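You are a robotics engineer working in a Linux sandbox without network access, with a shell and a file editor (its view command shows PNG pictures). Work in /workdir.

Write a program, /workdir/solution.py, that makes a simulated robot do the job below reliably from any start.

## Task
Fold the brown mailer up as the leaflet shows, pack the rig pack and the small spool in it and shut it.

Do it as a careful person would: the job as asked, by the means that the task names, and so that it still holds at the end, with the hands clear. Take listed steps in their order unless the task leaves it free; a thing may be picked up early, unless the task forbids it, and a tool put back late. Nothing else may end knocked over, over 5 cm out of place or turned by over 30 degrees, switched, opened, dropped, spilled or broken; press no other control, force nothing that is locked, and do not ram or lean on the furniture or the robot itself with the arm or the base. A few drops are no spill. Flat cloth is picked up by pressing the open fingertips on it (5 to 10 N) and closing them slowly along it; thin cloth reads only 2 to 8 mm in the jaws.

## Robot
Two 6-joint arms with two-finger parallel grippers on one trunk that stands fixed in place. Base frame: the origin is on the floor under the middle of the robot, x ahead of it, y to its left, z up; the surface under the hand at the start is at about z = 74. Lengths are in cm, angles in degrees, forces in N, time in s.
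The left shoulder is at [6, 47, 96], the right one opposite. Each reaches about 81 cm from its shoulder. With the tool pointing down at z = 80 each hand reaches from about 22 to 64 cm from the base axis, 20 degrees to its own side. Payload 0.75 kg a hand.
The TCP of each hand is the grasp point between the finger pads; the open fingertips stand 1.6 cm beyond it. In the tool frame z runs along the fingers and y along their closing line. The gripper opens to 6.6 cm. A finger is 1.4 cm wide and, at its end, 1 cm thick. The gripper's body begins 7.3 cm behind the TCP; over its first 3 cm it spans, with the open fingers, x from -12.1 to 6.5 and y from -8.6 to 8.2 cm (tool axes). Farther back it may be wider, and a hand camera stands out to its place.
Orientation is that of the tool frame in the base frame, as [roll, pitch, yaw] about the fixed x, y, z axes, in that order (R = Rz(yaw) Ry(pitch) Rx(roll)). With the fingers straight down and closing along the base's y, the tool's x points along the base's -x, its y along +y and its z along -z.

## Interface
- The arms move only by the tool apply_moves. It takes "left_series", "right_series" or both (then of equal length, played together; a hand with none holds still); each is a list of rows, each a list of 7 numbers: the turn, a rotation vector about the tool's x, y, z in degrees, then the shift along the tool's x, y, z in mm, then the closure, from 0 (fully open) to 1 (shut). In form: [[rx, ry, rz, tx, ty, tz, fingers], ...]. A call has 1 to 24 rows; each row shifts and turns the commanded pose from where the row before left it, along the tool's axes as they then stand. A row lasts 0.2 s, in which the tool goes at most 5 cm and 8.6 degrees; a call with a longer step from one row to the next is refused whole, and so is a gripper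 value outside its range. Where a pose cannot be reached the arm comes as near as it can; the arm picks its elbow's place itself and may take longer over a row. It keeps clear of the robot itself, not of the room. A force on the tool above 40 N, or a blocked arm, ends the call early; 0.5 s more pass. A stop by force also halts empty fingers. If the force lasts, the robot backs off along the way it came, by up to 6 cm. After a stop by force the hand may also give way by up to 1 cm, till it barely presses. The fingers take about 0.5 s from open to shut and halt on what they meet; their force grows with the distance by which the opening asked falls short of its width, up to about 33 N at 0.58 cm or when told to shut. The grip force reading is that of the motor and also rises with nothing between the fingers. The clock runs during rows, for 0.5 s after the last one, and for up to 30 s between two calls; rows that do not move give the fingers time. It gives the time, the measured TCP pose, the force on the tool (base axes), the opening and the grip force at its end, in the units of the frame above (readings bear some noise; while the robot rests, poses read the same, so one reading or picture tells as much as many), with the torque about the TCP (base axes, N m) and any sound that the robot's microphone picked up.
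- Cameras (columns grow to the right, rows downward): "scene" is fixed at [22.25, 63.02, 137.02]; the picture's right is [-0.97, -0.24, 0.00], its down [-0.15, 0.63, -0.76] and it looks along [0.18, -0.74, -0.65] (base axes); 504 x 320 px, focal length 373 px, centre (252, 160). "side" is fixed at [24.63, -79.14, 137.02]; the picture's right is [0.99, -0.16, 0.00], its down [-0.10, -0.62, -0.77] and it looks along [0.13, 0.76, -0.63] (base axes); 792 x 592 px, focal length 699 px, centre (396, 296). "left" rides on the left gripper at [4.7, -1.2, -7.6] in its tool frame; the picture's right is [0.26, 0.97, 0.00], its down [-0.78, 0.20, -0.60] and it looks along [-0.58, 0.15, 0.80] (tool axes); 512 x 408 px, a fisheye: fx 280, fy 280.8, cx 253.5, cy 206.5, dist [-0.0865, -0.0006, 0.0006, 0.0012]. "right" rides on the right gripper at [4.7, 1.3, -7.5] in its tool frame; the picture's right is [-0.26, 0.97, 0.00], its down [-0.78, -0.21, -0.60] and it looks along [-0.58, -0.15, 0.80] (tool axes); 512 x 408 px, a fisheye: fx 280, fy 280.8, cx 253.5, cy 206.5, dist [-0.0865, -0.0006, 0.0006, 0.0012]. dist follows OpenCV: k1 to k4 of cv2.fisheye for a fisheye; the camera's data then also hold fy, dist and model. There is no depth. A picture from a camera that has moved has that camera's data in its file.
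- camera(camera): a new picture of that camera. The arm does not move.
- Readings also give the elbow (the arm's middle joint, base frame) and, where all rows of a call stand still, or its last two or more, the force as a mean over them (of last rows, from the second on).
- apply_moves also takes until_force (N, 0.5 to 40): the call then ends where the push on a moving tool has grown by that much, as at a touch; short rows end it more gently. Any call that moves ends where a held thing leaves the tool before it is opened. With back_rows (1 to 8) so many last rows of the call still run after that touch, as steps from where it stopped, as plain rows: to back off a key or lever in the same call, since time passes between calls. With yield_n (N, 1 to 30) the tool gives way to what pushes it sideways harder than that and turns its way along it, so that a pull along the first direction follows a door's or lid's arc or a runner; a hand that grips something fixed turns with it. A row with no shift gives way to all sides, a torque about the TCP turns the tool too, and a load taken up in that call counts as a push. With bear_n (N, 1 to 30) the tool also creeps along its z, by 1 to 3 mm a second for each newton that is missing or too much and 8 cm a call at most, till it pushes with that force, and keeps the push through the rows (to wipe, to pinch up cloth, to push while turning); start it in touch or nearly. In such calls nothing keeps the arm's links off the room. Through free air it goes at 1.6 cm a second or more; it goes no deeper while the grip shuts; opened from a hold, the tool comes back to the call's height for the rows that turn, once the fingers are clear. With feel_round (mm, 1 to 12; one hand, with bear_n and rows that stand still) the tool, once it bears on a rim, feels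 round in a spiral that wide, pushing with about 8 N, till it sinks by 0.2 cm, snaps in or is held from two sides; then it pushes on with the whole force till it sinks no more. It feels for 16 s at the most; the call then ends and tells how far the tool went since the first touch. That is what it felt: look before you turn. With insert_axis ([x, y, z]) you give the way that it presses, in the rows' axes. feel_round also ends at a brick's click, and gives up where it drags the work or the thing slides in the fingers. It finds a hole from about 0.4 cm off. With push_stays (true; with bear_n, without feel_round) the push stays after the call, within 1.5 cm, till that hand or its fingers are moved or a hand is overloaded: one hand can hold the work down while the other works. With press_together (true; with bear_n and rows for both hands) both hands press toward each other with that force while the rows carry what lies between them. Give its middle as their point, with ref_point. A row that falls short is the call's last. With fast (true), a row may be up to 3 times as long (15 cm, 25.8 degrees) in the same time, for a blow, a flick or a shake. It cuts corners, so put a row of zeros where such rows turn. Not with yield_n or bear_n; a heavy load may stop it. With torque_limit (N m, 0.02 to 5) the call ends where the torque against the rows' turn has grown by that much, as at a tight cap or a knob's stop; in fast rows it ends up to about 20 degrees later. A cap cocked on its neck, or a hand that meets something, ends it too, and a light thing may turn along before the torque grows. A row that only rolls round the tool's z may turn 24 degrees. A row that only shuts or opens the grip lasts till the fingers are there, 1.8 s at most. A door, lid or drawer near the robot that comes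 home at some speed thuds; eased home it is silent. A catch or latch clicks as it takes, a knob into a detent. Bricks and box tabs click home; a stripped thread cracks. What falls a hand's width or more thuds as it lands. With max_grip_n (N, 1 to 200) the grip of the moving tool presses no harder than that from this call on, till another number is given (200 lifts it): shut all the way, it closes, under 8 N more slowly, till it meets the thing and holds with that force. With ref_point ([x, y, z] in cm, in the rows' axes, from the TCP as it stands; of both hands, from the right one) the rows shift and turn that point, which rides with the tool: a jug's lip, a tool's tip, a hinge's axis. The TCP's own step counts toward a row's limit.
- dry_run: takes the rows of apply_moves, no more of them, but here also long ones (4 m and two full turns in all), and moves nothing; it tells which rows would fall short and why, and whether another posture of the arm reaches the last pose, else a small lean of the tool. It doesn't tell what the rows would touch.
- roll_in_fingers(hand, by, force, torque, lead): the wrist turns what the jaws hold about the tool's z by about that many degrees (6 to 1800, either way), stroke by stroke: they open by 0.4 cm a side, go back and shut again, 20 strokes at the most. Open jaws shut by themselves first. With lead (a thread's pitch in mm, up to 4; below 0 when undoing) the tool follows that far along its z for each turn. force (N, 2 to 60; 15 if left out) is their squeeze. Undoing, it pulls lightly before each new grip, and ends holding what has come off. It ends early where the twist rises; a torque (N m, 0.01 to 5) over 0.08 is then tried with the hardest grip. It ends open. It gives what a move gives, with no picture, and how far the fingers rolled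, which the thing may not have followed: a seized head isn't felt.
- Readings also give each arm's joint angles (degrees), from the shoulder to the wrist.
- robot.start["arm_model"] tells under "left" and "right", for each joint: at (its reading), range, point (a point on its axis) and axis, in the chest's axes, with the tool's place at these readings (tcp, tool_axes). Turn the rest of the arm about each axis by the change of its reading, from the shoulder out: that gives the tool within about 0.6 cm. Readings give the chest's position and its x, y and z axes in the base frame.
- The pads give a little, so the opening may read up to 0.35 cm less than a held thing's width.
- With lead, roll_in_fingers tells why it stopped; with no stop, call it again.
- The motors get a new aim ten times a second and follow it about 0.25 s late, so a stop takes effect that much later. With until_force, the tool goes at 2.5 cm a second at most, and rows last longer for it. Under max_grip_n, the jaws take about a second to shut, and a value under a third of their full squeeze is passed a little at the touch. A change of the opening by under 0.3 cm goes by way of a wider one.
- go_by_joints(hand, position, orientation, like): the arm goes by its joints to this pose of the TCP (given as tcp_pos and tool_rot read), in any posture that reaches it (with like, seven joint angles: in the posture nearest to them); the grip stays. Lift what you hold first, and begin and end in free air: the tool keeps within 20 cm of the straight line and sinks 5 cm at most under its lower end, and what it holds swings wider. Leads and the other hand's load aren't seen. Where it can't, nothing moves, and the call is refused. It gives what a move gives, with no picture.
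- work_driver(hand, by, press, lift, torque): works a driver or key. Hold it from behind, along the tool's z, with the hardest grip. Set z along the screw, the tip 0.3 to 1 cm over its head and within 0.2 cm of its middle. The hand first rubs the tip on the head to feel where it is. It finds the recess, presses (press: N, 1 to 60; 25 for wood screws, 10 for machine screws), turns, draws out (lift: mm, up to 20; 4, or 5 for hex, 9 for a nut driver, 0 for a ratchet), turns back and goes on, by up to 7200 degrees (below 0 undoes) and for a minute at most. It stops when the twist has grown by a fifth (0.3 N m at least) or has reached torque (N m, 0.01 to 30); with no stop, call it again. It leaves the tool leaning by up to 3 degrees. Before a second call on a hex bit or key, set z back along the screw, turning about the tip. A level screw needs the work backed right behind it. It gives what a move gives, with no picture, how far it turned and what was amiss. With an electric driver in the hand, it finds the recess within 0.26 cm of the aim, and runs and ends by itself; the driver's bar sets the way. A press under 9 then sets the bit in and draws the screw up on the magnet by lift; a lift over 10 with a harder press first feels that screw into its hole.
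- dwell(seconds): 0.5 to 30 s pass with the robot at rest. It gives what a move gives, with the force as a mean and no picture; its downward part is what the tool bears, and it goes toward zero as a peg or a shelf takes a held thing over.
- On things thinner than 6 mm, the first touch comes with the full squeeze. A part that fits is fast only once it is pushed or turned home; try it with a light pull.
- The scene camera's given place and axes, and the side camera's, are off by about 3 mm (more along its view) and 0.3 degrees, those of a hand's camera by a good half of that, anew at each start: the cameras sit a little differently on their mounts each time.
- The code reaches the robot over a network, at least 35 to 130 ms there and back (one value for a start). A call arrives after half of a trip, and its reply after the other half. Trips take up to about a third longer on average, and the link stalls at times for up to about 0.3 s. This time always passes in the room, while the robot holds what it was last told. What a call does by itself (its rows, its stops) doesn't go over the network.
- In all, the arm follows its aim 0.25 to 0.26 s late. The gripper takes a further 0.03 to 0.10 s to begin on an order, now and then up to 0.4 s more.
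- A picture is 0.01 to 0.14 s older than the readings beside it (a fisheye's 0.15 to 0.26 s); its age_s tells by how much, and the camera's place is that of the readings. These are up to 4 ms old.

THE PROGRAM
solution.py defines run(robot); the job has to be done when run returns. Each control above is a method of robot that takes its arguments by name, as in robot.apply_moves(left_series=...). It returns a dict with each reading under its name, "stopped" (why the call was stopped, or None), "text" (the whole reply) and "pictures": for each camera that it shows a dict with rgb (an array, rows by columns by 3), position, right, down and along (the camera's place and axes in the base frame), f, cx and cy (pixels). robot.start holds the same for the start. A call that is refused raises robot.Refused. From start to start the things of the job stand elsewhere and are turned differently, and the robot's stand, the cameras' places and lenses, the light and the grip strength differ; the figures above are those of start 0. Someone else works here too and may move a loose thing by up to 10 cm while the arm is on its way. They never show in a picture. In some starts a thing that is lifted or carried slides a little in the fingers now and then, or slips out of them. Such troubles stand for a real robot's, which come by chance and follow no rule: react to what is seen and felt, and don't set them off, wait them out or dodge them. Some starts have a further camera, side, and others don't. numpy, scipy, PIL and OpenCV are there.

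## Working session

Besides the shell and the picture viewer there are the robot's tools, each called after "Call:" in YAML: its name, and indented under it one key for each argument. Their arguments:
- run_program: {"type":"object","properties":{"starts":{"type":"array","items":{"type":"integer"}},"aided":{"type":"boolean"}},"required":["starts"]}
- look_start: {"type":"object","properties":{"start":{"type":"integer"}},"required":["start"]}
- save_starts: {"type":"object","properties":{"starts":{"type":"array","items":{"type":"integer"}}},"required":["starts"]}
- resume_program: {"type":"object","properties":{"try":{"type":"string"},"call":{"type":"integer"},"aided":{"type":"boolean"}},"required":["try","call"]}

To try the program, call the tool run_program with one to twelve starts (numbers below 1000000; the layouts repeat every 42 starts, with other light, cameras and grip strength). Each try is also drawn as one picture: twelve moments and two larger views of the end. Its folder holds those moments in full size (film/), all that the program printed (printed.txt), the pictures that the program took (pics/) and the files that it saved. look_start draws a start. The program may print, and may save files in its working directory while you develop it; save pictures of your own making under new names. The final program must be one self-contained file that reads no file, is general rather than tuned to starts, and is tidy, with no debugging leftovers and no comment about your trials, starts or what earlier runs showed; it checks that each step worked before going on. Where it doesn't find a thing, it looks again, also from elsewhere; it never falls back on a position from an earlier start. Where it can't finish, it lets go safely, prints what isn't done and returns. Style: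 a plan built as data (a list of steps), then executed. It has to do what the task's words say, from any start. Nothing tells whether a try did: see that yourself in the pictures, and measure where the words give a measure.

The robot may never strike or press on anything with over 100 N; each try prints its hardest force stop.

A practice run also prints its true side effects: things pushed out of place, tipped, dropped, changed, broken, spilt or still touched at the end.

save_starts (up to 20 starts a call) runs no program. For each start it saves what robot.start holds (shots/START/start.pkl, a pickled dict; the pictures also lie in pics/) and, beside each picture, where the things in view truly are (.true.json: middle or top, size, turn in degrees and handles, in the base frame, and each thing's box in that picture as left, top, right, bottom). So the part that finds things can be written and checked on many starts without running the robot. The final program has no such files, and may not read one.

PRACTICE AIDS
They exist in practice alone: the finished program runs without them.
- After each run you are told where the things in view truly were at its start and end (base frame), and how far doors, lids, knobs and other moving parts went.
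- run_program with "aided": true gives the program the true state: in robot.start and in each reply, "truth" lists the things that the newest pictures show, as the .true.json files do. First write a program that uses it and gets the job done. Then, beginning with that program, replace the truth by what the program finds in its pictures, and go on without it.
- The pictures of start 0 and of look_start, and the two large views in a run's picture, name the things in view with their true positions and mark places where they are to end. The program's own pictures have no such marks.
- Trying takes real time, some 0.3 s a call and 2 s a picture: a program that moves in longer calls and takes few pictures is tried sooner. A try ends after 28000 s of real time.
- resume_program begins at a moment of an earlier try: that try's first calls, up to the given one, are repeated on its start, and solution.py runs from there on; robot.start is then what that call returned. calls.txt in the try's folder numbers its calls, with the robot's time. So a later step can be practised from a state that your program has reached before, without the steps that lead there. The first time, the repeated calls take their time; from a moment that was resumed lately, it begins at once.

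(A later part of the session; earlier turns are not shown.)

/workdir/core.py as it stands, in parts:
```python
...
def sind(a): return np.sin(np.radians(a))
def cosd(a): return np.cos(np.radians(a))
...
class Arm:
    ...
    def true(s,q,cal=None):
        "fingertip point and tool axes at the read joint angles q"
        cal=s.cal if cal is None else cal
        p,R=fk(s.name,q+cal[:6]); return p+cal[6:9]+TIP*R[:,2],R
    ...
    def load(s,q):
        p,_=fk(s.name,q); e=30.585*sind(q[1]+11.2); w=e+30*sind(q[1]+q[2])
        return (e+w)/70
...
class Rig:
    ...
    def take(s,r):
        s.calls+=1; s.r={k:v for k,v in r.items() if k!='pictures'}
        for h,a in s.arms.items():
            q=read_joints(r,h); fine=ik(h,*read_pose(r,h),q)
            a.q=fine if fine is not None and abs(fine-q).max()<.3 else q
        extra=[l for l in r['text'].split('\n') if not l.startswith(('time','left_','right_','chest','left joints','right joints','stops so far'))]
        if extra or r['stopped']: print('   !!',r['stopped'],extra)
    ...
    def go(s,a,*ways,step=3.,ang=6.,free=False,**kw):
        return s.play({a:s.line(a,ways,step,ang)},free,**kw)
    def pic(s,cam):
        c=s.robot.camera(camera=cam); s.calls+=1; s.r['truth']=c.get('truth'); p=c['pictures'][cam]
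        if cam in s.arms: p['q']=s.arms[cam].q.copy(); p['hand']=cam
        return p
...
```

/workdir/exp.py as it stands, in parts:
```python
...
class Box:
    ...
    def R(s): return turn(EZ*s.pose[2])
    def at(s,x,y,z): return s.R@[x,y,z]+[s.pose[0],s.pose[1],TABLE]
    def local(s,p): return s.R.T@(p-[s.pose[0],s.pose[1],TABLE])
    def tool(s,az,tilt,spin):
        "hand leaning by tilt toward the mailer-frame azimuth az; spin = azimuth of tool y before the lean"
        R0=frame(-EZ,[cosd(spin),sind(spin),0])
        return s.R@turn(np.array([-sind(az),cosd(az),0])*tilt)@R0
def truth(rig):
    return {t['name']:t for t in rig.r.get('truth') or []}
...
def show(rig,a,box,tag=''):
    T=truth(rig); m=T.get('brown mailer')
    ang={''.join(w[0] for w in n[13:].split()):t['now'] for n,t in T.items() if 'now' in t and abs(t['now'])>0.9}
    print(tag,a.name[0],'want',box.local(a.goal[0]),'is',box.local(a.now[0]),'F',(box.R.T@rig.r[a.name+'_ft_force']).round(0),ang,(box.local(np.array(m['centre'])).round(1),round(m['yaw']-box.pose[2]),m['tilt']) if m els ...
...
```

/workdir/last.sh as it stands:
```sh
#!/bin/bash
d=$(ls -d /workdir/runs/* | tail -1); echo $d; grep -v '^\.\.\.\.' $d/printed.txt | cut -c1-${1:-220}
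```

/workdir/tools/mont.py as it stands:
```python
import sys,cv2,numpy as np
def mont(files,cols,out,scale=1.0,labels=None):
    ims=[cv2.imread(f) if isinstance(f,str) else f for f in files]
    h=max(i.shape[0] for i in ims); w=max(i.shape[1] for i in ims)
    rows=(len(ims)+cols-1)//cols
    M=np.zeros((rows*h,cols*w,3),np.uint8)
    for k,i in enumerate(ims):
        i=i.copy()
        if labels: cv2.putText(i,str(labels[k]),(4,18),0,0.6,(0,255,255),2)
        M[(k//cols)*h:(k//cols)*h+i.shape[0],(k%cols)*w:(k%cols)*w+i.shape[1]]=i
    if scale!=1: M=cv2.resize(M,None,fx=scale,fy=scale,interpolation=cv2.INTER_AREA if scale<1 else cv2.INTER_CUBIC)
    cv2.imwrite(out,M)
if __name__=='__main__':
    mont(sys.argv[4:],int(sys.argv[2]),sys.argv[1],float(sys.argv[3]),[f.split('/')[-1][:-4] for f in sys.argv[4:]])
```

View /workdir/start0/pics/000_side.png

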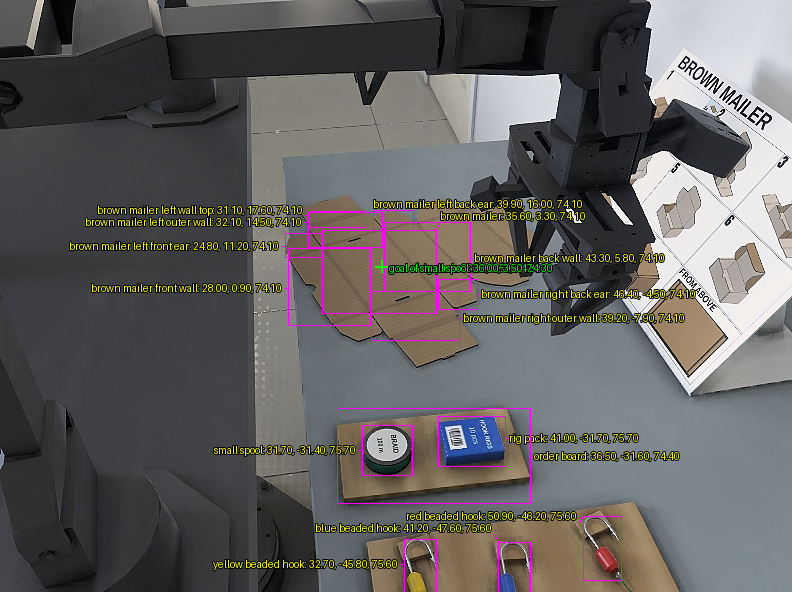

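```bash
cd /workdir && ./last.sh && ls runs/010_start0 runs/010_start0/pics runs/010_start0/film && python3 -c "
import json
for t in json.load(open('shots/0/pics/000_side.true.json'))if True else []: print(t)
" | cut -c1-400; ls shots/0/pics
```

```text
/workdir/runs/010_start0
 r want [3.   0.   0.93] is [2.86 0.02 0.7 ] F [ 2. -1.  2.] {} (array([0. , 0. , 0.1]), 0, 0)
   press [ 3.28  6.09 14.51] [36.49  0.61 74.63]
   press [-1.33 -0.84 13.56] [36.5   0.61 74.63]
 r want [2.83 0.03 0.63] is [2.83 0.03 0.63] F [ 1. -3. 14.] {} (array([0. , 0. , 0.1]), 0, 0)
 l want [-22.3   2.5   0.6] is [-22.38   2.3    0.44] F [1. 0. 2.] {} (array([0. , 0. , 0.1]), 0, 0)
CHECKPOINT s0b call 32
down l want [-22.3    2.5    0.15] is [-22.24   2.6    0.07] F [-1. -2.  1.] {} (array([0. , 0. , 0.1]), 0, 0)
in l want [-21.8    2.5    0.12] is [-22.09   2.59   0.06] F [-7. -0.  7.] {} (array([0. , 0. , 0.1]), 0, 0)
in l want [-21.4    2.5    0.12] is [-21.74   2.49   0.07] F [-10.   1.   5.] {} (array([0. , 0. , 0.1]), 0, 0)
in l want [-21.1    2.5    0.12] is [-21.69   2.52   0.05] F [-15.  -3.  12.] {} (array([0. , 0. , 0.1]), 0, 0)
in l want [-20.9    2.5    0.12] is [-21.68   2.53   0.06] F [-19.  -1.  15.] {} (array([0. , 0. , 0.1]), 0, 0)
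up l want [-20.89   2.5    0.42] is [-21.67   2.52   0.17] F [-13.   1.  -1.] {} (array([0. , 0. , 0.1]), 0, 0)
up l want [-20.87   2.5    0.84] is [-21.66   2.51   0.18] F [-11.   2.  -3.] {} (array([0. , 0.1, 0.1]), 0, 0)
up l want [-20.81   2.5    1.47] is [-21.63   2.33   0.84] F [-10.   0.  -2.] {'low': 2.1} (array([0. , 0.1, 0.1]), 0, 0)
up l want [-20.72   2.5    2.1 ] is [-20.67   2.43   1.84] F [-1. -0. -2.] {'liw': 1.1, 'lwt': 1.1} (array([0. , 0.1, 0.1]), 0, 0)
up l want [-20.49   2.5    3.13] is [-20.48   2.54   2.89] F [-1. -1. -3.] {'liw': 1.1, 'lwt': 1.1} (array([0. , 0.1, 0.1]), 0, 0)
up l want [-20.17   2.5    4.14] is [-20.15   2.53   3.92] F [-1.  0. -2.] {'liw': 1.1, 'lwt': 1.1} (array([0. , 0.1, 0.1]), 0, 0)
up l want [-19.28   2.5    6.05] is [-19.3    2.54   5.85] F [-1.  0. -2.] {'liw': 1.1, 'lwt': 1.1} (array([0. , 0.1, 0.1]), 0, 0)
runs/010_start0:
calls.txt
film
film.png
pics
printed.txt
solution.py

runs/010_start0/film:
00_39s.png
01_39s.png
02_44s.png
03_44s.png
04_52s.png
05_52s.png
06_57s.png
07_57s.png
08_62s.png
09_62s.png
10_62s.png
11_62s.png

runs/010_start0/pics:
034_right.json
034_right.png
042_left.json
042_left.png
057_left.json
057_left.png
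058_side.json
058_side.png
time_s
things
000_left.json
000_left.png
000_left.true.json
000_right.json
000_right.png
000_right.true.json
000_scene.json
000_scene.png
000_scene.true.json
000_side.json
000_side.png
000_side.true.json
```

View /workdir/start0/pics/000_scene.png

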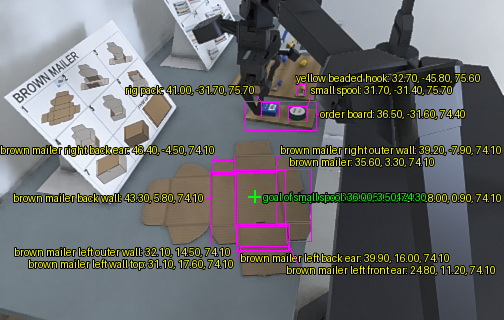

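View /workdir/view/l.png

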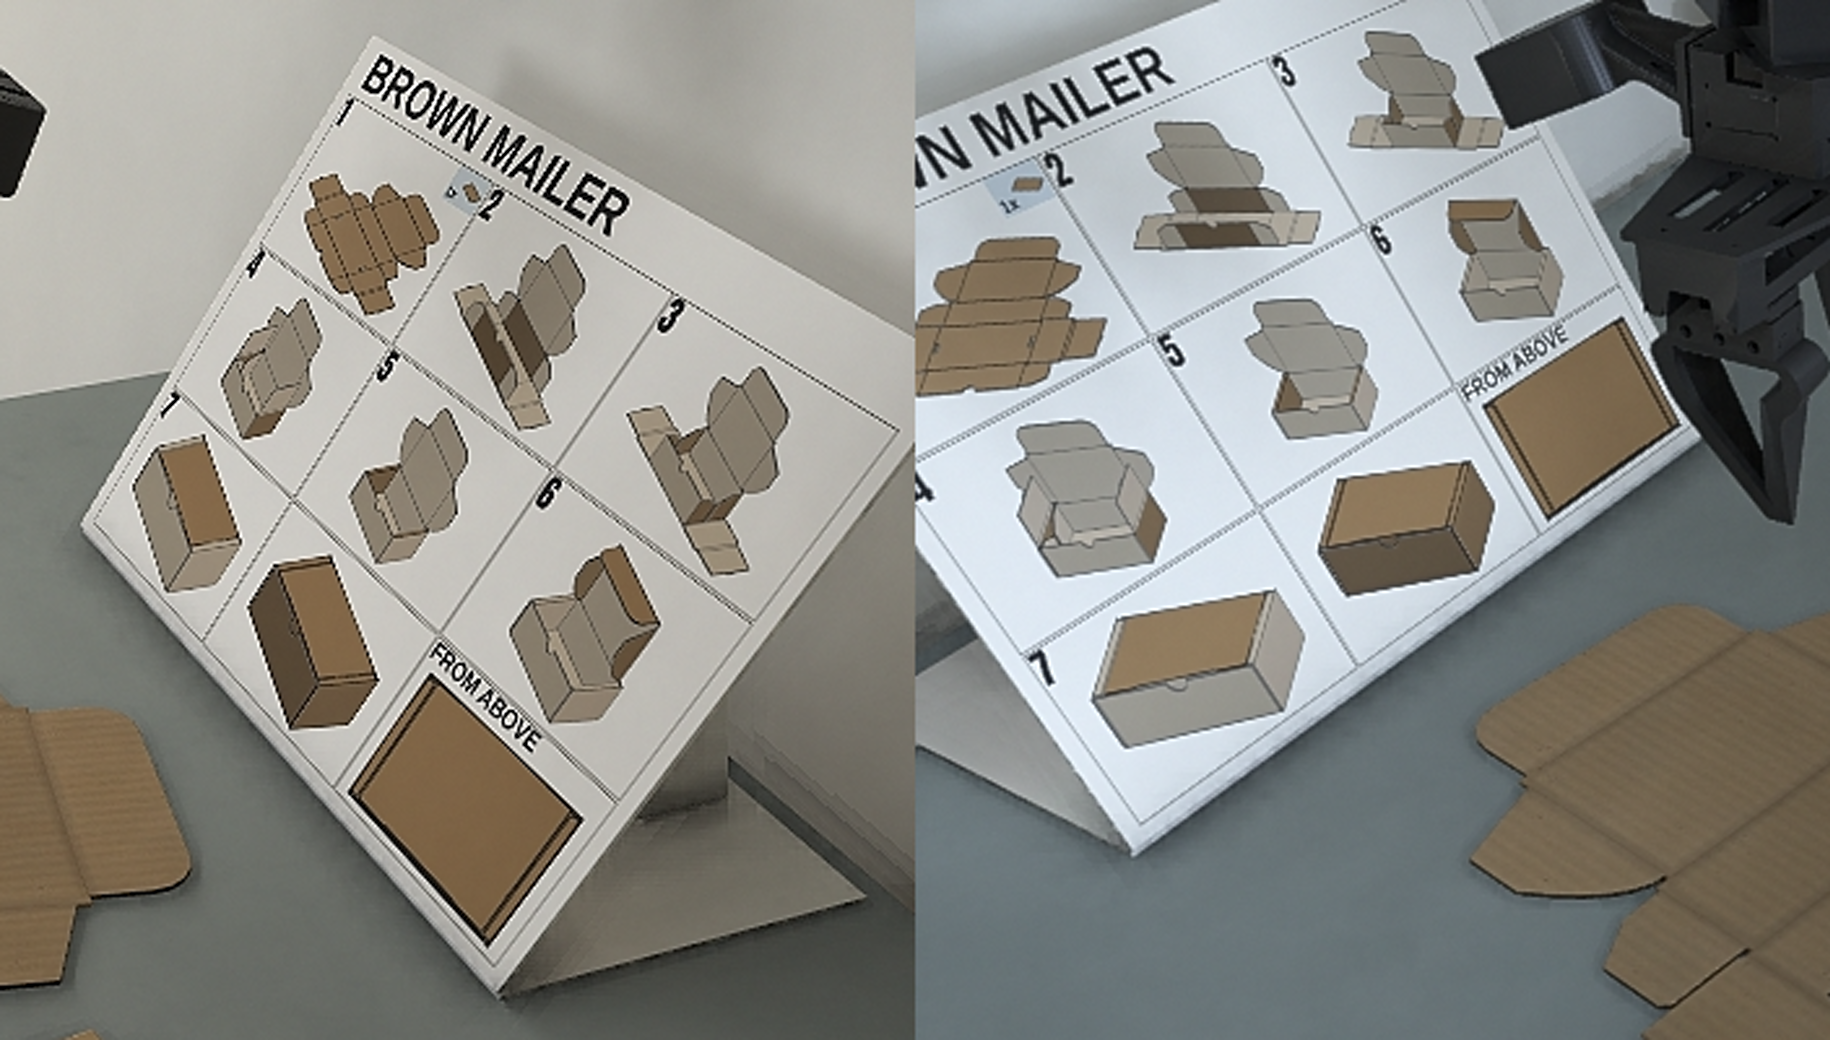

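```bash
cd /workdir && python3 -c "
import json
d=json.load(open('shots/0/pics/000_left.true.json'))
for t in d['things']: print(t)
d=json.load(open('shots/0/pics/000_side.true.json'))
for t in d['things']: print(t)
" | cut -c1-520; python3 tools/mont.py view/a.png 2 1.5 runs/010_start0/pics/034_right.png runs/010_start0/pics/042_left.png runs/010_start0/pics/057_left.png runs/010_start0/pics/058_side.png
```

```text
{'name': 'brown mailer', 'centre': [35.6, 3.3, 74.1], 'size': [17.6, 10.3, 0.3], 'yaw': -72.0, 'tilt': 0, 'foot_top_z': [74.0, 74.3], 'box': [147, 26, 307, 110]}
{'name': 'rig pack', 'centre': [41.0, -31.7, 75.7], 'size': [5.0, 6.5, 1.7], 'yaw': -92.0, 'tilt': 0, 'foot_top_z': [74.9, 76.6], 'box': [1, 51, 50, 119]}
{'name': 'brown mailer inside', 'top': [36.0, 3.5, 74.3], 'size': [13.2, 7.6], 'yaw': -72.0}
{'name': 'small spool', 'centre': [31.7, -31.4, 75.7], 'size': [5.4, 5.4, 1.7], 'yaw': -92.0, 'tilt': 0, 'foot_top_z': [74.9, 76.6], 'box': [4, 3, 59, 67]}
{'name': 'brown mailer back wall', 'centre': [43.3, 5.8, 74.1], 'moves': 'turns', 'axis': [0.3, -0.95, 0.0], 'pivot': [40.5, 4.9, 74.1], 'now': -0.0, 'shut_open': [90.0, 0.0], 'box': [167, 100, 300, 145]}
{'name': 'brown mailer front wall', 'centre': [28.0, 0.9, 74.1], 'moves': 'turns', 'axis': [-0.3, 0.95, 0.0], 'pivot': [30.7, 1.8, 74.1], 'now': 0.0, 'shut_open': [90.0, 0.0], 'box': [149, -12, 304, 39]}
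{'name': 'brown mailer left outer wall', 'centre': [32.1, 14.5, 74.1], 'moves': 'turns', 'axis': [0.95, 0.3, 0.0], 'pivot': [33.0, 11.8, 74.1], 'now': -0.0, 'shut_open': [90.0, 0.0], 'box': [293, 24, 358, 106]}
{'name': 'blue beaded hook', 'centre': [41.2, -47.6, 75.6], 'size': [6.7, 3.3, 1.4], 'yaw': -96.0, 'tilt': 0, 'foot_top_z': [74.9, 76.3], 'box': [-16, 81, -4, 102]}
{'name': 'brown mailer left back ear', 'centre': [39.9, 16.0, 74.1], 'handles': [[39.0, 17.5, 74.1]], 'moves': 'turns', 'axis': [0.95, 0.3, 0.0], 'pivot': [40.8, 13.9, 74.1], 'now': 0.0, 'shut_open': [90.0, 0.0], 'box': [294, 100, 333, 140]}
{'name': 'brown mailer left front ear', 'centre': [24.8, 11.2, 74.1], 'handles': [[24.7, 12.9, 74.1]], 'moves': 'turns', 'axis': [0.95, 0.3, 0.0], 'pivot': [25.3, 9.0, 74.1], 'now': -0.0, 'shut_open': [90.0, 0.0], 'box': [293, -11, 340, 29]}
{'name': 'red beaded hook', 'centre': [50.9, -46.2, 75.6], 'size': [6.7, 3.3, 1.4], 'yaw': -76.0, 'tilt': 0, 'foot_top_z': [74.9, 76.3], 'box': [-19, 119, 0, 145]}
{'name': 'brown mailer left wall top', 'centre': [31.1, 17.6, 74.1], 'moves': 'turns', 'axis': [0.95, 0.3, 0.0], 'pivot': [31.2, 17.3, 74.1], 'now': -0.0, 'shut_open': [90.0, 0.0], 'box': [331, 31, 361, 102]}
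{'name': 'yellow beaded hook', 'centre': [32.7, -45.8, 75.6], 'size': [6.7, 3.3, 1.4], 'yaw': -82.0, 'tilt': 0, 'foot_top_z': [74.9, 76.3]}
{'name': 'brown mailer right outer wall', 'centre': [39.2, -7.9, 74.1], 'moves': 'turns', 'axis': [-0.95, -0.3, 0.0], 'pivot': [38.3, -5.1, 74.1], 'now': -0.0, 'shut_open': [90.0, 0.0], 'box': [105, 33, 178, 118]}
{'name': 'order board', 'centre': [36.5, -31.6, 74.4], 'size': [10.0, 20.0, 0.9], 'yaw': -92.0, 'tilt': 0, 'foot_top_z': [74.0, 74.9], 'box': [-25, -36, 108, 144]}
{'name': 'brown mailer right back ear', 'centre': [46.4, -4.5, 74.1], 'handles': [[46.5, -6.3, 74.1]], 'moves': 'turns', 'axis': [-0.95, -0.3, 0.0], 'pivot': [45.9, -2.3, 74.1], 'now': 0.0, 'shut_open': [90.0, 0.0], 'box': [137, 108, 178, 146]}
{'name': 'brown mailer', 'centre': [35.6, 3.3, 74.1], 'size': [17.6, 10.3, 0.3], 'yaw': -72.0, 'tilt': 0, 'foot_top_z': [74.0, 74.3], 'box': [322, 230, 436, 313]}
{'name': 'rig pack', 'centre': [41.0, -31.7, 75.7], 'size': [5.0, 6.5, 1.7], 'yaw': -92.0, 'tilt': 0, 'foot_top_z': [74.9, 76.6], 'box': [438, 416, 505, 466]}
{'name': 'brown mailer inside', 'top': [36.0, 3.5, 74.3], 'size': [13.2, 7.6], 'yaw': -72.0}
{'name': 'small spool', 'centre': [31.7, -31.4, 75.7], 'size': [5.4, 5.4, 1.7], 'yaw': -92.0, 'tilt': 0, 'foot_top_z': [74.9, 76.6], 'box': [362, 425, 412, 475]}
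{'name': 'brown mailer back wall', 'centre': [43.3, 5.8, 74.1], 'moves': 'turns', 'axis': [0.3, -0.95, 0.0], 'pivot': [40.5, 4.9, 74.1], 'now': -0.0, 'shut_open': [90.0, 0.0], 'box': [384, 222, 470, 291]}
{'name': 'brown mailer front wall', 'centre': [28.0, 0.9, 74.1], 'moves': 'turns', 'axis': [-0.3, 0.95, 0.0], 'pivot': [30.7, 1.8, 74.1], 'now': 0.0, 'shut_open': [90.0, 0.0], 'box': [288, 248, 370, 325]}
{'name': 'brown mailer left outer wall', 'centre': [32.1, 14.5, 74.1], 'moves': 'turns', 'axis': [0.95, 0.3, 0.0], 'pivot': [33.0, 11.8, 74.1], 'now': -0.0, 'shut_open': [90.0, 0.0], 'box': [308, 212, 382, 247]}
{'name': 'blue beaded hook', 'centre': [41.2, -47.6, 75.6], 'size': [6.7, 3.3, 1.4], 'yaw': -96.0, 'tilt': 0, 'foot_top_z': [74.9, 76.3], 'box': [498, 542, 530, 592]}
{'name': 'brown mailer left back ear', 'centre': [39.9, 16.0, 74.1], 'handles': [[39.0, 17.5, 74.1]], 'moves': 'turns', 'axis': [0.95, 0.3, 0.0], 'pivot': [40.8, 13.9, 74.1], 'now': 0.0, 'shut_open': [90.0, 0.0], 'box': [373, 210, 413, 230]}
{'name': 'brown mailer left front ear', 'centre': [24.8, 11.2, 74.1], 'handles': [[24.7, 12.9, 74.1]], 'moves': 'turns', 'axis': [0.95, 0.3, 0.0], 'pivot': [25.3, 9.0, 74.1], 'now': -0.0, 'shut_open': [90.0, 0.0], 'box': [285, 233, 321, 257]}
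{'name': 'red beaded hook', 'centre': [50.9, -46.2, 75.6], 'size': [6.7, 3.3, 1.4], 'yaw': -76.0, 'tilt': 0, 'foot_top_z': [74.9, 76.3], 'box': [583, 516, 621, 580]}
{'name': 'brown mailer left wall top', 'centre': [31.1, 17.6, 74.1], 'moves': 'turns', 'axis': [0.95, 0.3, 0.0], 'pivot': [31.2, 17.3, 74.1], 'now': -0.0, 'shut_open': [90.0, 0.0], 'box': [309, 211, 365, 227]}
{'name': 'yellow beaded hook', 'centre': [32.7, -45.8, 75.6], 'size': [6.7, 3.3, 1.4], 'yaw': -82.0, 'tilt': 0, 'foot_top_z': [74.9, 76.3], 'box': [404, 539, 436, 592]}
{'name': 'brown mailer right outer wall', 'centre': [39.2, -7.9, 74.1], 'moves': 'turns', 'axis': [-0.95, -0.3, 0.0], 'pivot': [38.3, -5.1, 74.1], 'now': -0.0, 'shut_open': [90.0, 0.0], 'box': [371, 291, 459, 340]}
{'name': 'order board', 'centre': [36.5, -31.6, 74.4], 'size': [10.0, 20.0, 0.9], 'yaw': -92.0, 'tilt': 0, 'foot_top_z': [74.0, 74.9], 'box': [337, 408, 530, 503]}
{'name': 'brown mailer right back ear', 'centre': [46.4, -4.5, 74.1], 'handles': [[46.5, -6.3, 74.1]], 'moves': 'turns', 'axis': [-0.95, -0.3, 0.0], 'pivot': [45.9, -2.3, 74.1], 'now': 0.0, 'shut_open': [90.0, 0.0], 'box': [438, 279, 477, 309]}
```

View /workdir/view/a.png

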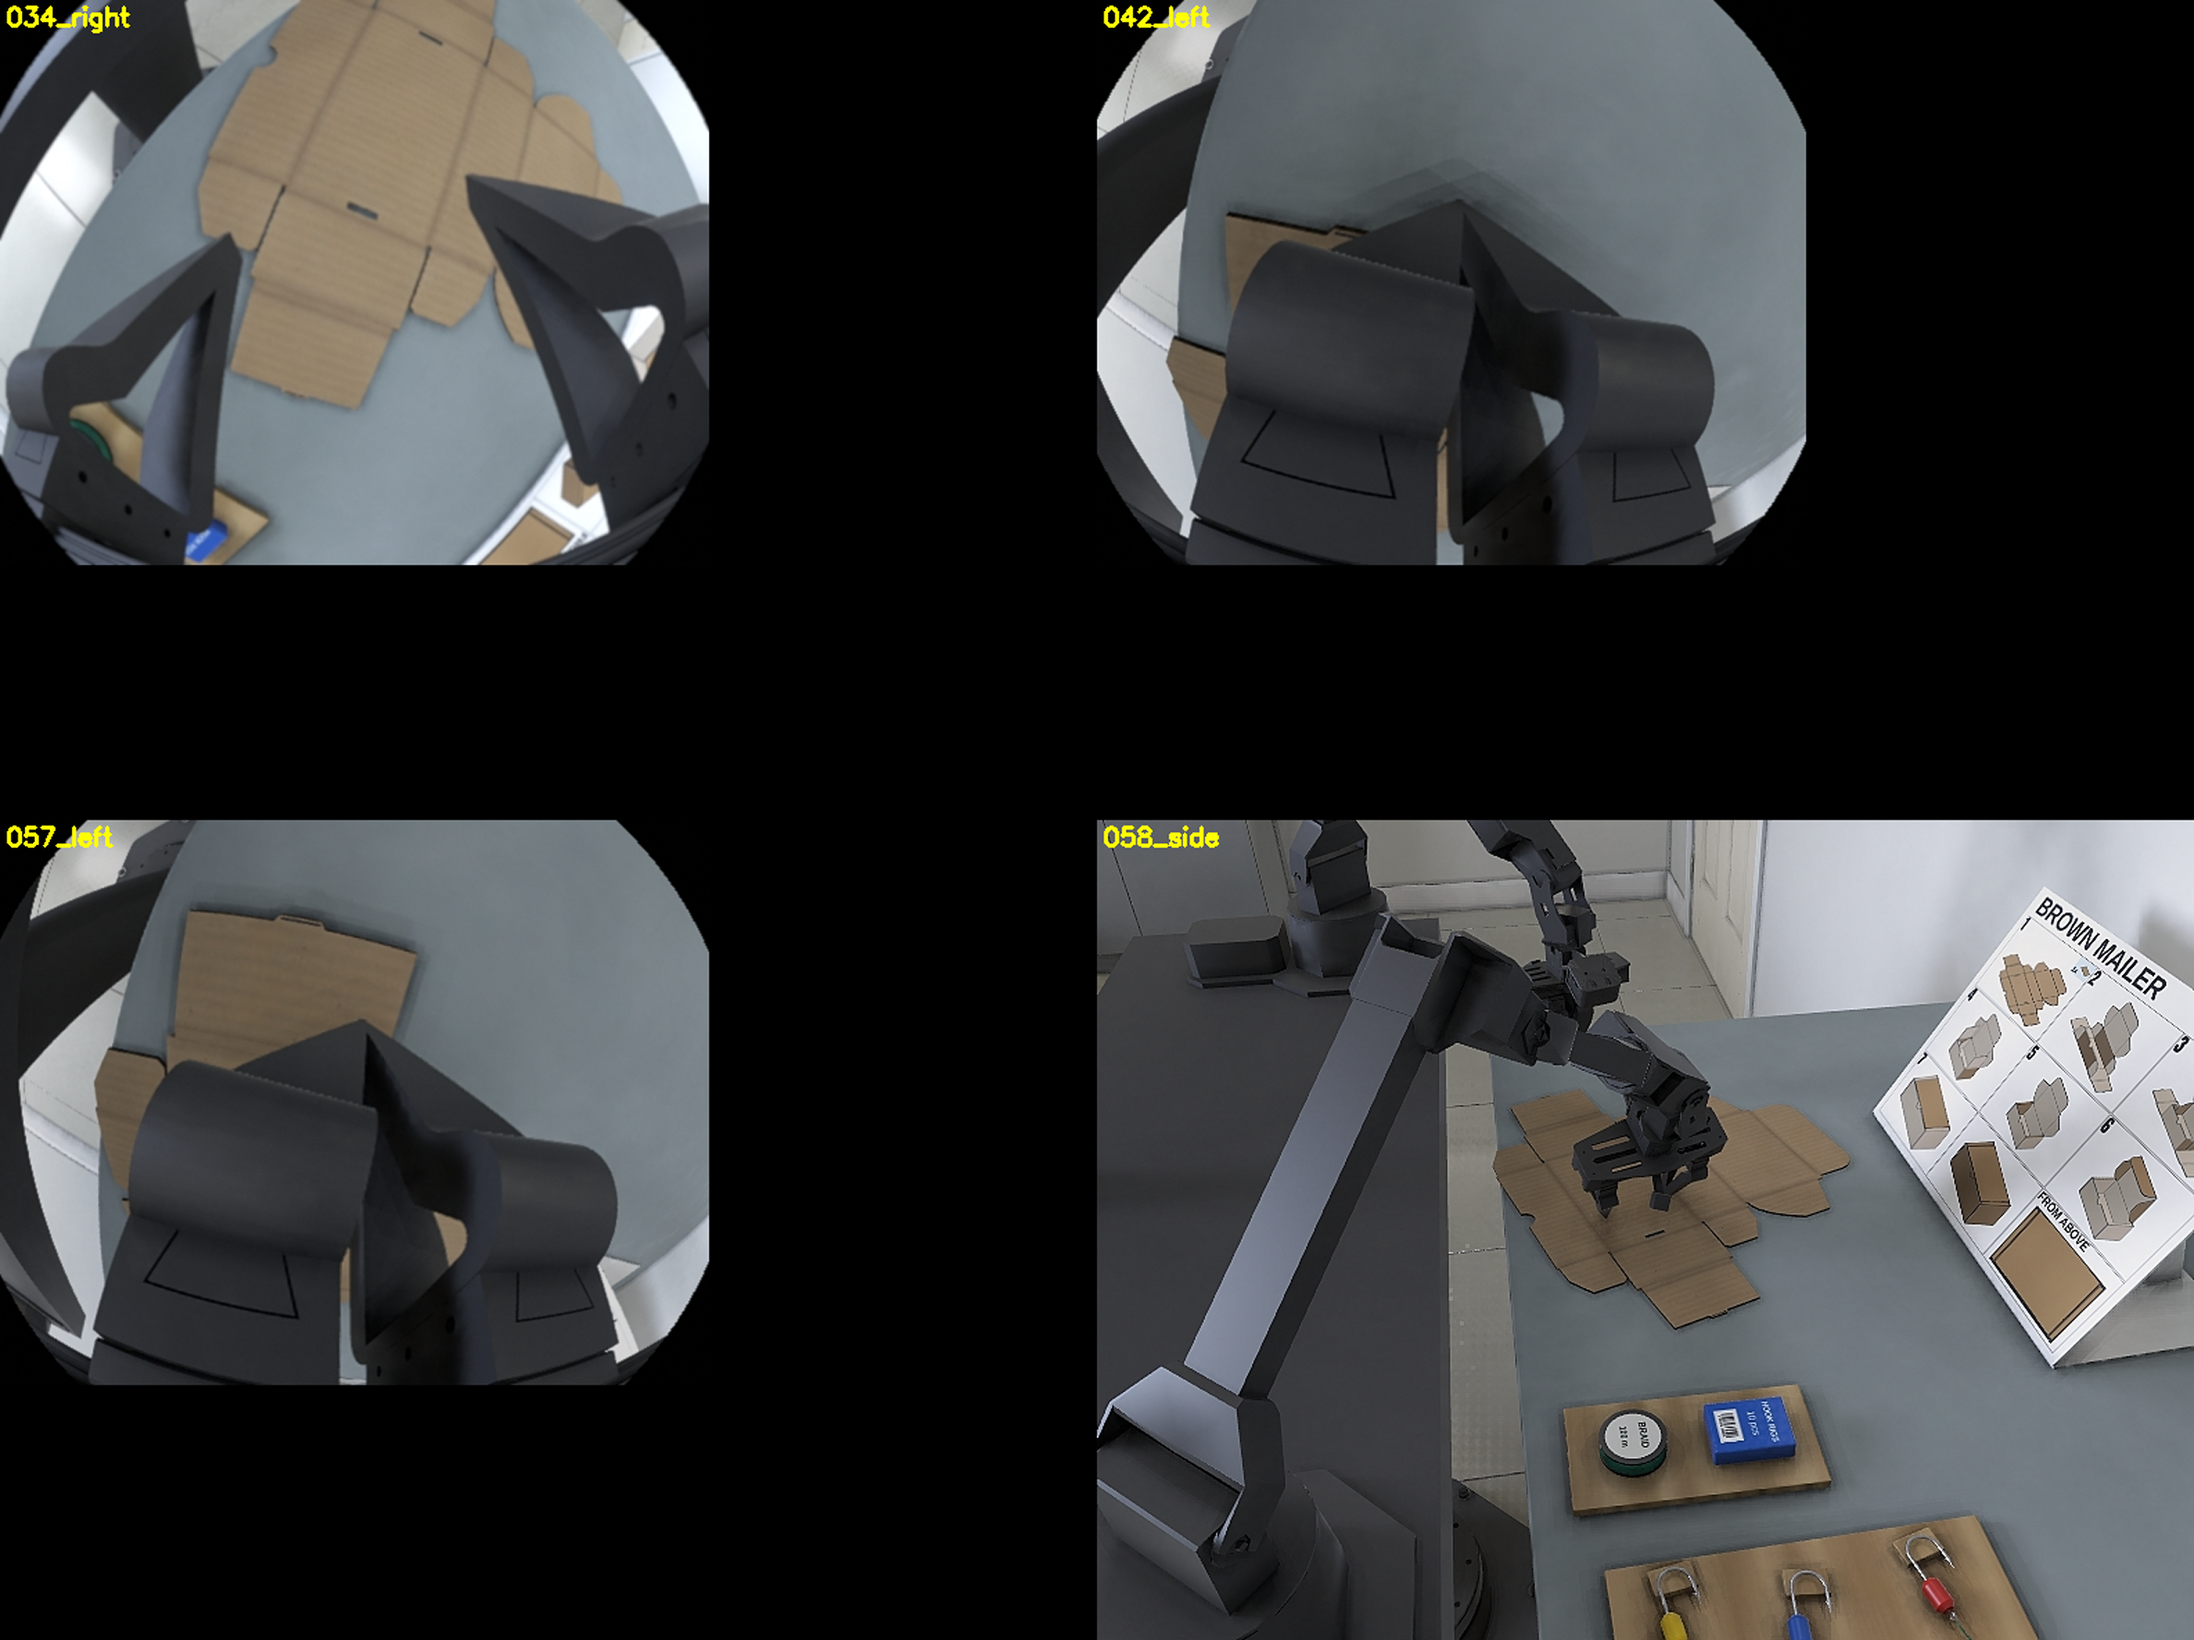

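```bash
cd /workdir && cut -c1-150 runs/010_start0/calls.txt | sed -n '20,50p'
```

```text
20 27.9 s camera
21 31.1 s apply_moves
22 31.2 s camera
23 34.0 s apply_moves
24 34.2 s camera
25 38.8 s apply_moves
26 38.8 s camera
27 44.4 s apply_moves
28 45.4 s apply_moves
29 46.7 s apply_moves
30 48.0 s apply_moves
31 51.6 s apply_moves
32 51.8 s camera
33 52.6 s apply_moves
34 53.5 s apply_moves
35 54.3 s apply_moves
36 55.2 s apply_moves
37 56.0 s apply_moves
38 56.9 s apply_moves
39 57.7 s apply_moves
40 58.6 s apply_moves
41 59.4 s apply_moves
42 60.3 s apply_moves
43 61.1 s apply_moves
44 62.0 s apply_moves
45 62.1 s camera
46 62.2 s camera
```

```bash
cd /workdir && cat > solution.py <<'EOF'
import sys; sys.path.insert(0,'/workdir')
from exp import *
def run(robot):
    rig,kw=load(robot,'s0b'); box=kw['box']; L,R=rig.L,rig.R
    for top in (15,30,45):
        Rt=box.tool(180,3,90)
        rig.go(L,(box.at(-22.3,2.5,.1),Rt),(box.at(-21.0,2.5,.1),None,None,.5)); show(rig,L,box,'in')
        rig.go(L,*[(box.at(-8.8-12.1*cosd(a),2.5,12.1*sind(a)-.3),) for a in range(5,top+1,5)]); show(rig,L,box,'up')
        rig.take(robot.dwell(seconds=2)); show(rig,L,box,'dwell')
        rig.go(L,(box.at(-23,2.5,12.1*sind(top)),)); show(rig,L,box,'off')
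        rig.take(robot.dwell(seconds=2)); show(rig,L,box,'dwell')
        rig.go(L,(box.at(-22.6,2.5,.8),))
EOF
```

```text
(no output)
```

Call:
resume_program:
  try: "010_start0"
  call: 32
  aided: true

```text
start 0: the program ran to its end; ended at 84 s after 18 calls; force stops 0; side effects: post box is still touched; picture: runs/011_start0/film.png
truly, at the start (base frame, cm): brown mailer middle [35.6, 3.3, 74.1], turned -72.0 degrees; rig pack middle [41.0, -31.7, 75.7], turned -92.0 degrees; brown mailer inside top [36.0, 3.5, 74.3], turned -72.0 degrees; small spool middle [31.7, -31.4, 75.7], turned -92.0 degrees; brown mailer back wall middle [43.3, 5.8, 74.1], turned to -0.0 degrees (shut 90.0, open 0.0); brown mailer front wall middle [28.0, 0.9, 74.1], turned to 0.0 degrees (shut 90.0, open 0.0); brown mailer left outer wall middle [32.1, 14.5, 74.1], turned to -0.0 degrees (shut 90.0, open 0.0); blue beaded hook middle [41.2, -47.6, 75.6], turned -96.0 degrees; brown mailer left back ear middle [39.9, 16.0, 74.1], turned to 0.0 degrees (shut 90.0, open 0.0); brown mailer left front ear middle [24.8, 11.2, 74.1], turned to -0.0 degrees (shut 90.0, open 0.0); red beaded hook middle [50.9, -46.2, 75.6], turned -76.0 degrees; brown mailer left wall top middle [31.1, 17.6, 74.1], turned to -0.0 degrees (shut 90.0, open 0.0); yellow beaded hook middle [32.7, -45.8, 75.6], turned -82.0 degrees; brown mailer right outer wall middle [39.2, -7.9, 74.1], turned to -0.0 degrees (shut 90.0, open 0.0); order board middle [36.5, -31.6, 74.4], turned -92.0 degrees; brown mailer right back ear middle [46.4, -4.5, 74.1], turned to 0.0 degrees (shut 90.0, open 0.0)
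truly, at the end (base frame, cm): brown mailer middle [35.7, 3.4, 74.1], turned -72.0 degrees; rig pack middle [41.0, -31.7, 75.7], turned -92.0 degrees; brown mailer inside top [36.1, 3.5, 74.3], turned -72.0 degrees; small spool middle [31.7, -31.4, 75.7], turned -92.0 degrees; brown mailer left inner wall middle [30.3, 20.3, 76.6], turned to 2.8 degrees (shut 90.0, open 0.0); brown mailer left wall top middle [31.2, 17.5, 75.4], turned to 9.2 degrees (shut 90.0, open 0.0); brown mailer right outer wall middle [39.2, -7.8, 74.2], turned to 0.0 degrees (shut 90.0, open 0.0); brown mailer back wall middle [43.4, 5.8, 74.1], turned to 0.0 degrees (shut 90.0, open 0.0); brown mailer front wall middle [28.0, 0.9, 74.2], turned to 0.1 degrees (shut 90.0, open 0.0); brown mailer right back ear middle [46.5, -4.5, 74.2], turned to 0.0 degrees (shut 90.0, open 0.0); brown mailer right front ear middle [31.4, -9.3, 74.2], turned to 0.0 degrees (shut 90.0, open 0.0); brown mailer left outer wall middle [32.2, 14.5, 74.7], turned to 10.9 degrees (shut 90.0, open 0.0); brown mailer right wall top middle [40.2, -10.9, 74.2], turned to -0.0 degrees (shut 90.0, open 0.0); brown mailer left back ear middle [40.0, 16.0, 74.2], turned to 0.0 degrees (shut 90.0, open 0.0); brown mailer right inner wall middle [41.1, -13.9, 74.2], turned to -0.0 degrees (shut 90.0, open 0.0); brown mailer left front ear middle [24.9, 11.2, 74.2], turned to -0.0 degrees (shut 90.0, open 0.0)
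truly, parts that move: brown mailer back wall turns from 90 (shut) to 0 (open) degrees: -0 at the start, -0 to -0 on the way, 0 at the end; brown mailer front wall turns from 90 (shut) to 0 (open) degrees: 0 at the start, 0 to 0.1 on the way, 0.1 at the end; brown mailer left outer wall turns from 90 (shut) to 0 (open) degrees: -0 at the start, -0 to 32.3 on the way, 10.9 at the end; brown mailer left back ear turns from 90 (shut) to 0 (open) degrees: 0 at the start, 0 to 0 on the way, 0 at the end; brown mailer left front ear turns from 90 (shut) to 0 (open) degrees: -0 at the start, -0 to -0 on the way, -0 at the end; brown mailer left wall top turns from 90 (shut) to 0 (open) degrees: -0 at the start, -0 to 25.6 on the way, 9.2 at the end; brown mailer right outer wall turns from 90 (shut) to 0 (open) degrees: -0 at the start, -0 to -0 on the way, 0 at the end; brown mailer right back ear turns from 90 (shut) to 0 (open) degrees: 0 at the start, 0 to 0 on the way, 0 at the end
in l want [-21.    2.5   0.1] is [-21.7    2.58   0.05] F [-14.  -1.  13.] {} (array([-0.1,  0. ,  0.1]), 0, 0)
up l want [-20.49   2.5    2.83] is [-20.61   2.51   2.55] F [ 0. -1. -2.] {'liw': 1.2, 'lwt': 1.1} (array([-0.1,  0. ,  0.1]), 0, 0)
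dwell l want [-20.49   2.5    2.83] is [-20.54   2.52   2.63] F [-1.  0. -2.] {'liw': 1.2, 'lwt': 1.1} (array([-0.1,  0. ,  0.1]), 0, 0)
off l want [-23.     2.5    3.13] is [-23.11   2.24   2.98] F [ 2.  2. -2.] {'liw': 1.2, 'lwt': 1.1} (array([-0.1,  0. ,  0.1]), 0, 0)
dwell l want [-23.     2.5    3.13] is [-23.19   2.22   2.98] F [ 2.  1. -2.] {'liw': 1.1, 'lwt': 1.1} (array([-0.1,  0. ,  0.1]), 0, 0)
in l want [-21.    2.5   0.1] is [-21.69   2.42   0.06] F [-13.  -3.  11.] {'liw': 1.1, 'lwt': 1.1} (array([-0.1,  0. ,  0.1]), 0, 0)
up l want [-19.28   2.5    5.75] is [-19.64   2.57   5.36] F [-3. -0. -1.] {'liw': 15.4, 'lwt': 25.0, 'low': 9.7} (array([0. , 0.1, 0.1]), 0, 0)
dwell l want [-19.28   2.5    5.75] is [-19.5    2.61   5.45] F [-3. -0. -2.] {'liw': 15.4, 'lwt': 25.6, 'low': 10.4} (array([-0.1,  0.1,  0.1]), 0, 0)
off l want [-23.     2.5    6.05] is [-23.02   2.46   5.84] F [ 3.  1. -0.] {'liw': 2.1, 'lwt': 8.7} (array([-0.1,  0.1,  0.1]), 0, 0)
dwell l want [-23.     2.5    6.05] is [-23.19   2.45   5.87] F [ 2.  1. -1.] {'liw': 2.1, 'lwt': 8.7} (array([-0.1,  0.1,  0.1]), 0, 0)
in l want [-21.    2.5   0.1] is [-21.57   2.52   0.06] F [-11.  -2.   8.] {'liw': 2.3, 'lwt': 8.5} (array([-0.1,  0.1,  0.1]), 0, 0)
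up l want [-17.36   2.5    8.26] is [-17.53   2.44   7.93] F [-2. -1. -2.] {'liw': 11.3, 'lwt': 21.5, 'low': 31.5} (array([-0.1,  0.1,  0.1]), 0, 0)
dwell l want [-17.36   2.5    8.26] is [-17.42   2.46   8.04] F [-1. -1. -4.] {'liw': 11.3, 'lwt': 21.5, 'low': 32.3} (array([-0.1,  0.1,  0.1]), 0, 0)
off l want [-23.     2.5    8.56] is [-22.85   2.38   8.33] F [ 3.  3. -1.] {'liw': 2.8, 'lwt': 9.2, 'low': 10.9} (array([-0.1,  0.1,  0.1]), 0, 0)
dwell l want [-23.     2.5    8.56] is [-23.05   2.36   8.33] F [ 2.  1. -1.] {'liw': 2.8, 'lwt': 9.2, 'low': 10.9} (array([-0.1,  0.1,  0.1]), 0, 0)
```

```bash
cd /workdir
cat tools/common.py; cat > tools/lay.py <<'EOF'
import sys; sys.path.insert(0,'/workdir/tools'); sys.path.insert(0,'/workdir')
from common import *
import numpy as np, cv2
names=set()
for s in range(42):
    st,T=load(s); names|=set(T)
    m=T['brown mailer']; b=T.get('order board'); c=np.array(m['centre'][:2])
    print(s,c,m['yaw'],'dR %.0f dL %.0f'%(np.hypot(*(c-[6,-47])),np.hypot(*(c-[6,47]))), b and (b['centre'][:2],b['yaw']), [(n,T[n]['centre'][:2]) for n in T if 'leaf' in n])
print(names)
EOF
python3 tools/lay.py
```

```text
import json,glob,pickle,numpy as np,cv2
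def load(s):
    d=pickle.load(open(f'/workdir/shots/{s}/start.pkl','rb'))
    T={}
    for f in glob.glob(f'/workdir/shots/{s}/pics/*.true.json'):
        for t in json.load(open(f))['things']: T[t['name']]=t
    return d,T
def project(c,P):
    R=np.array([c['right'],c['down'],c['along']]); q=(np.asarray(P)-np.array(c['position']))@R.T
    if c.get('model')=='fisheye':
        r=np.hypot(q[...,0],q[...,1])+1e-9; th=np.arctan2(r,q[...,2]); k=c['dist']; t2=th*th
        d=th*(1+t2*(k[0]+t2*(k[1]+t2*(k[2]+t2*k[3]))))/r
        return np.stack([c['cx']+c['f']*d*q[...,0],c['cy']+c['fy']*d*q[...,1]],-1)
    return np.stack([c['cx']+c['f']*q[...,0]/q[...,2],c['cy']+c['f']*q[...,1]/q[...,2]],-1)
def loadpic(path):
    c=json.load(open(path[:-4]+'.json')); c['rgb']=cv2.imread(path)[...,::-1].copy()
    for k in ('position','right','down','along'): c[k]=np.array(c[k])
    return c
0 [35.6  3.3] -72.0 dR 58 dL 53 ([36.5, -31.6], -92.0) []
1 [32.1 15. ] -107.0 dR 67 dL 41 None []
2 [32.1  1.8] -85.0 dR 55 dL 52 None []
3 [42.2  9.3] -62.0 dR 67 dL 52 ([49.6, -29.4], 10.0) []
4 [30.9  6.6] -57.0 dR 59 dL 47 None []
5 [36.6 16.7] -69.0 dR 71 dL 43 ([40.1, -12.5], -111.0) []
6 [34.1 13.1] -96.0 dR 66 dL 44 ([37.4, -19.1], 54.0) []
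7 [33.1 13.1] -73.0 dR 66 dL 43 ([33.5, -21.3], -104.0) []
8 [37.9  9.3] -60.0 dR 65 dL 49 ([42.3, -26.6], -103.0) []
9 [41.8 16.6] -67.0 dR 73 dL 47 ([46.1, -19.2], 179.0) []
10 [36.9 19.1] -121.0 dR 73 dL 42 ([43.4, -19.7], 80.0) []
11 [40.9 15.8] -96.0 dR 72 dL 47 ([42.4, -14.6], -85.0) []
12 [33.2 19.7] -101.0 dR 72 dL 39 ([42.2, -12.6], -74.0) []
13 [37.4 14.4] -76.0 dR 69 dL 45 ([39.3, -15.8], -98.0) []
14 [32.6 14. ] -66.0 dR 67 dL 42 ([35.9, -17.8], -38.0) []
15 [39.6 14.5] -63.0 dR 70 dL 47 None []
16 [36.7 28.5] -79.0 dR 82 dL 36 None []
17 [29.7 13.1] -91.0 dR 65 dL 41 None []
18 [34.1 11.4] -73.0 dR 65 dL 45 None []
19 [36.2  7.5] -125.0 dR 62 dL 50 None []
20 [34.5  9.6] -86.0 dR 63 dL 47 ([48.3, -27.4], 32.0) []
21 [33.6 16.2] -98.0 dR 69 dL 41 None []
22 [30.6  6.5] -117.0 dR 59 dL 47 ([45.9, -26.2], -121.0) []
23 [31.3 25.6] -81.0 dR 77 dL 33 ([48.1, -8.7], 110.0) []
24 [36.4 11.4] -68.0 dR 66 dL 47 None []
25 [36.8 12.2] -85.0 dR 67 dL 46 ([35.0, -19.5], -5.0) []
26 [33.  14.7] -103.0 dR 67 dL 42 None []
27 [29.3 11.7] -13.0 dR 63 dL 42 None [('mailer leaflet', [63.5, 27.5])]
28 [32.5  8.2] -98.0 dR 61 dL 47 ([33.8, -30.4], -103.0) []
29 [34.9 15. ] -102.0 dR 68 dL 43 None []
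30 [39.6 15.3] -85.0 dR 71 dL 46 ([43.7, -17.8], 158.0) []
31 [35.8 12.1] -82.0 dR 66 dL 46 ([38.3, -25.0], -89.0) []
32 [37.3 13.2] -60.0 dR 68 dL 46 ([46.1, -25.5], -99.0) []
33 [34.1 24.6] -123.0 dR 77 dL 36 ([37.3, -8.6], 17.0) []
34 [37.5 17.8] -81.0 dR 72 dL 43 None []
35 [34.1 15.1] -101.0 dR 68 dL 43 ([39.5, -20.9], 102.0) []
36 [30.9 27.7] -85.0 dR 79 dL 32 ([45.8, -8.7], -161.0) []
37 [40.8 21.3] -84.0 dR 77 dL 43 None []
38 [38.   9.5] -84.0 dR 65 dL 49 None []
39 [33.2 20.9] -61.0 dR 73 dL 38 None []
40 [34.9 20.3] -65.0 dR 73 dL 39 ([39.6, -11.2], 74.0) []
41 [39.7 26.3] -67.0 dR 81 dL 40 None []
{'rig keeper', 'brown mailer right wall top', 'small spool', 'red beaded hook', 'brown mailer back wall', 'brown mailer right front ear', 'brown mailer front wall', 'rig pack', 'brown mailer left lid wing', 'brown mailer left wall top', 'brown mailer tuck flap', 'brown mailer right outer wall', 'yellow lead weight', 'brown mailer lid', 'brown mailer left back ear', 'brown mailer right inner wall', 'rig parts board', 'yellow beaded hook', 'blue lead weight', 'blue beaded hook', 'blue rig braid', 'brown mailer left outer wall', 'brown mailer right back ear', 'brown mailer', 'red lead weight', 'brown mailer left front ear', 'brown mailer inside', 'brown mailer right lid wing', 'mailer leaflet', 'order board', 'brown mailer left inner wall'}
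```

```bash
cd /workdir && cat >> exp.py <<'EOF'
def angs(rig):
    return {''.join(w[0] for w in n[13:].split()):t['now'] for n,t in truth(rig).items() if 'now' in t}
EOF
cat > solution.py <<'EOF'
import sys; sys.path.insert(0,'/workdir')
from exp import *
def run(robot):
    rig,kw=load(robot,'s0b'); box=kw['box']; L,R=rig.L,rig.R
    def rep(tag,Rt):
        A=angs(rig); a,b,c=A.get('low',0),A.get('lwt',0),A.get('liw',0)
        p,Rn=L.now; e=box.local(p+Rn@[0,3.3*np.sign((box.R.T@Rn[:,1])[0])*-1,0])
        print(tag,'pad',e,'F',(box.R.T@rig.r['left_ft_force']).round(0),a,b,c,'edge z %.2f x %.2f'%(5.8*sind(a)+.7*sind(a+b)+5.65*sind(a+b+c),-8.83-5.8*cosd(a)-.69*cosd(a+b)-5.64*cosd(a+b+c)),(box.R.T@Rn[:,2]).round(3))
    t=6; Rt=box.tool(180,t,180); off=box.R@[3.3*cosd(t),0,3.3*sind(t)]
    rig.go(L,(box.at(-22.3,2.5,4),),(box.at(-21.8,2.5,3)+off,Rt,0),(box.at(-21.8,2.5,.6)+off,),free=True); rep('pre',Rt)
    rig.pic('left')
    rig.go(L,(box.at(-21.8,2.5,.15)+off,)); rep('down',Rt)
    for x in(-21.2,-20.8,-20.5):
        rig.go(L,(box.at(x,2.5,.15)+off,)); rep('in',Rt)
    for z in (.3,.5,.7,.9,1.1,1.3,1.6,2,2.5):
        rig.go(L,(box.at(-20.5,2.5,z)+off,)); rep('up',Rt)
    rig.pic('left')
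EOF
```

```text
(no output)
```

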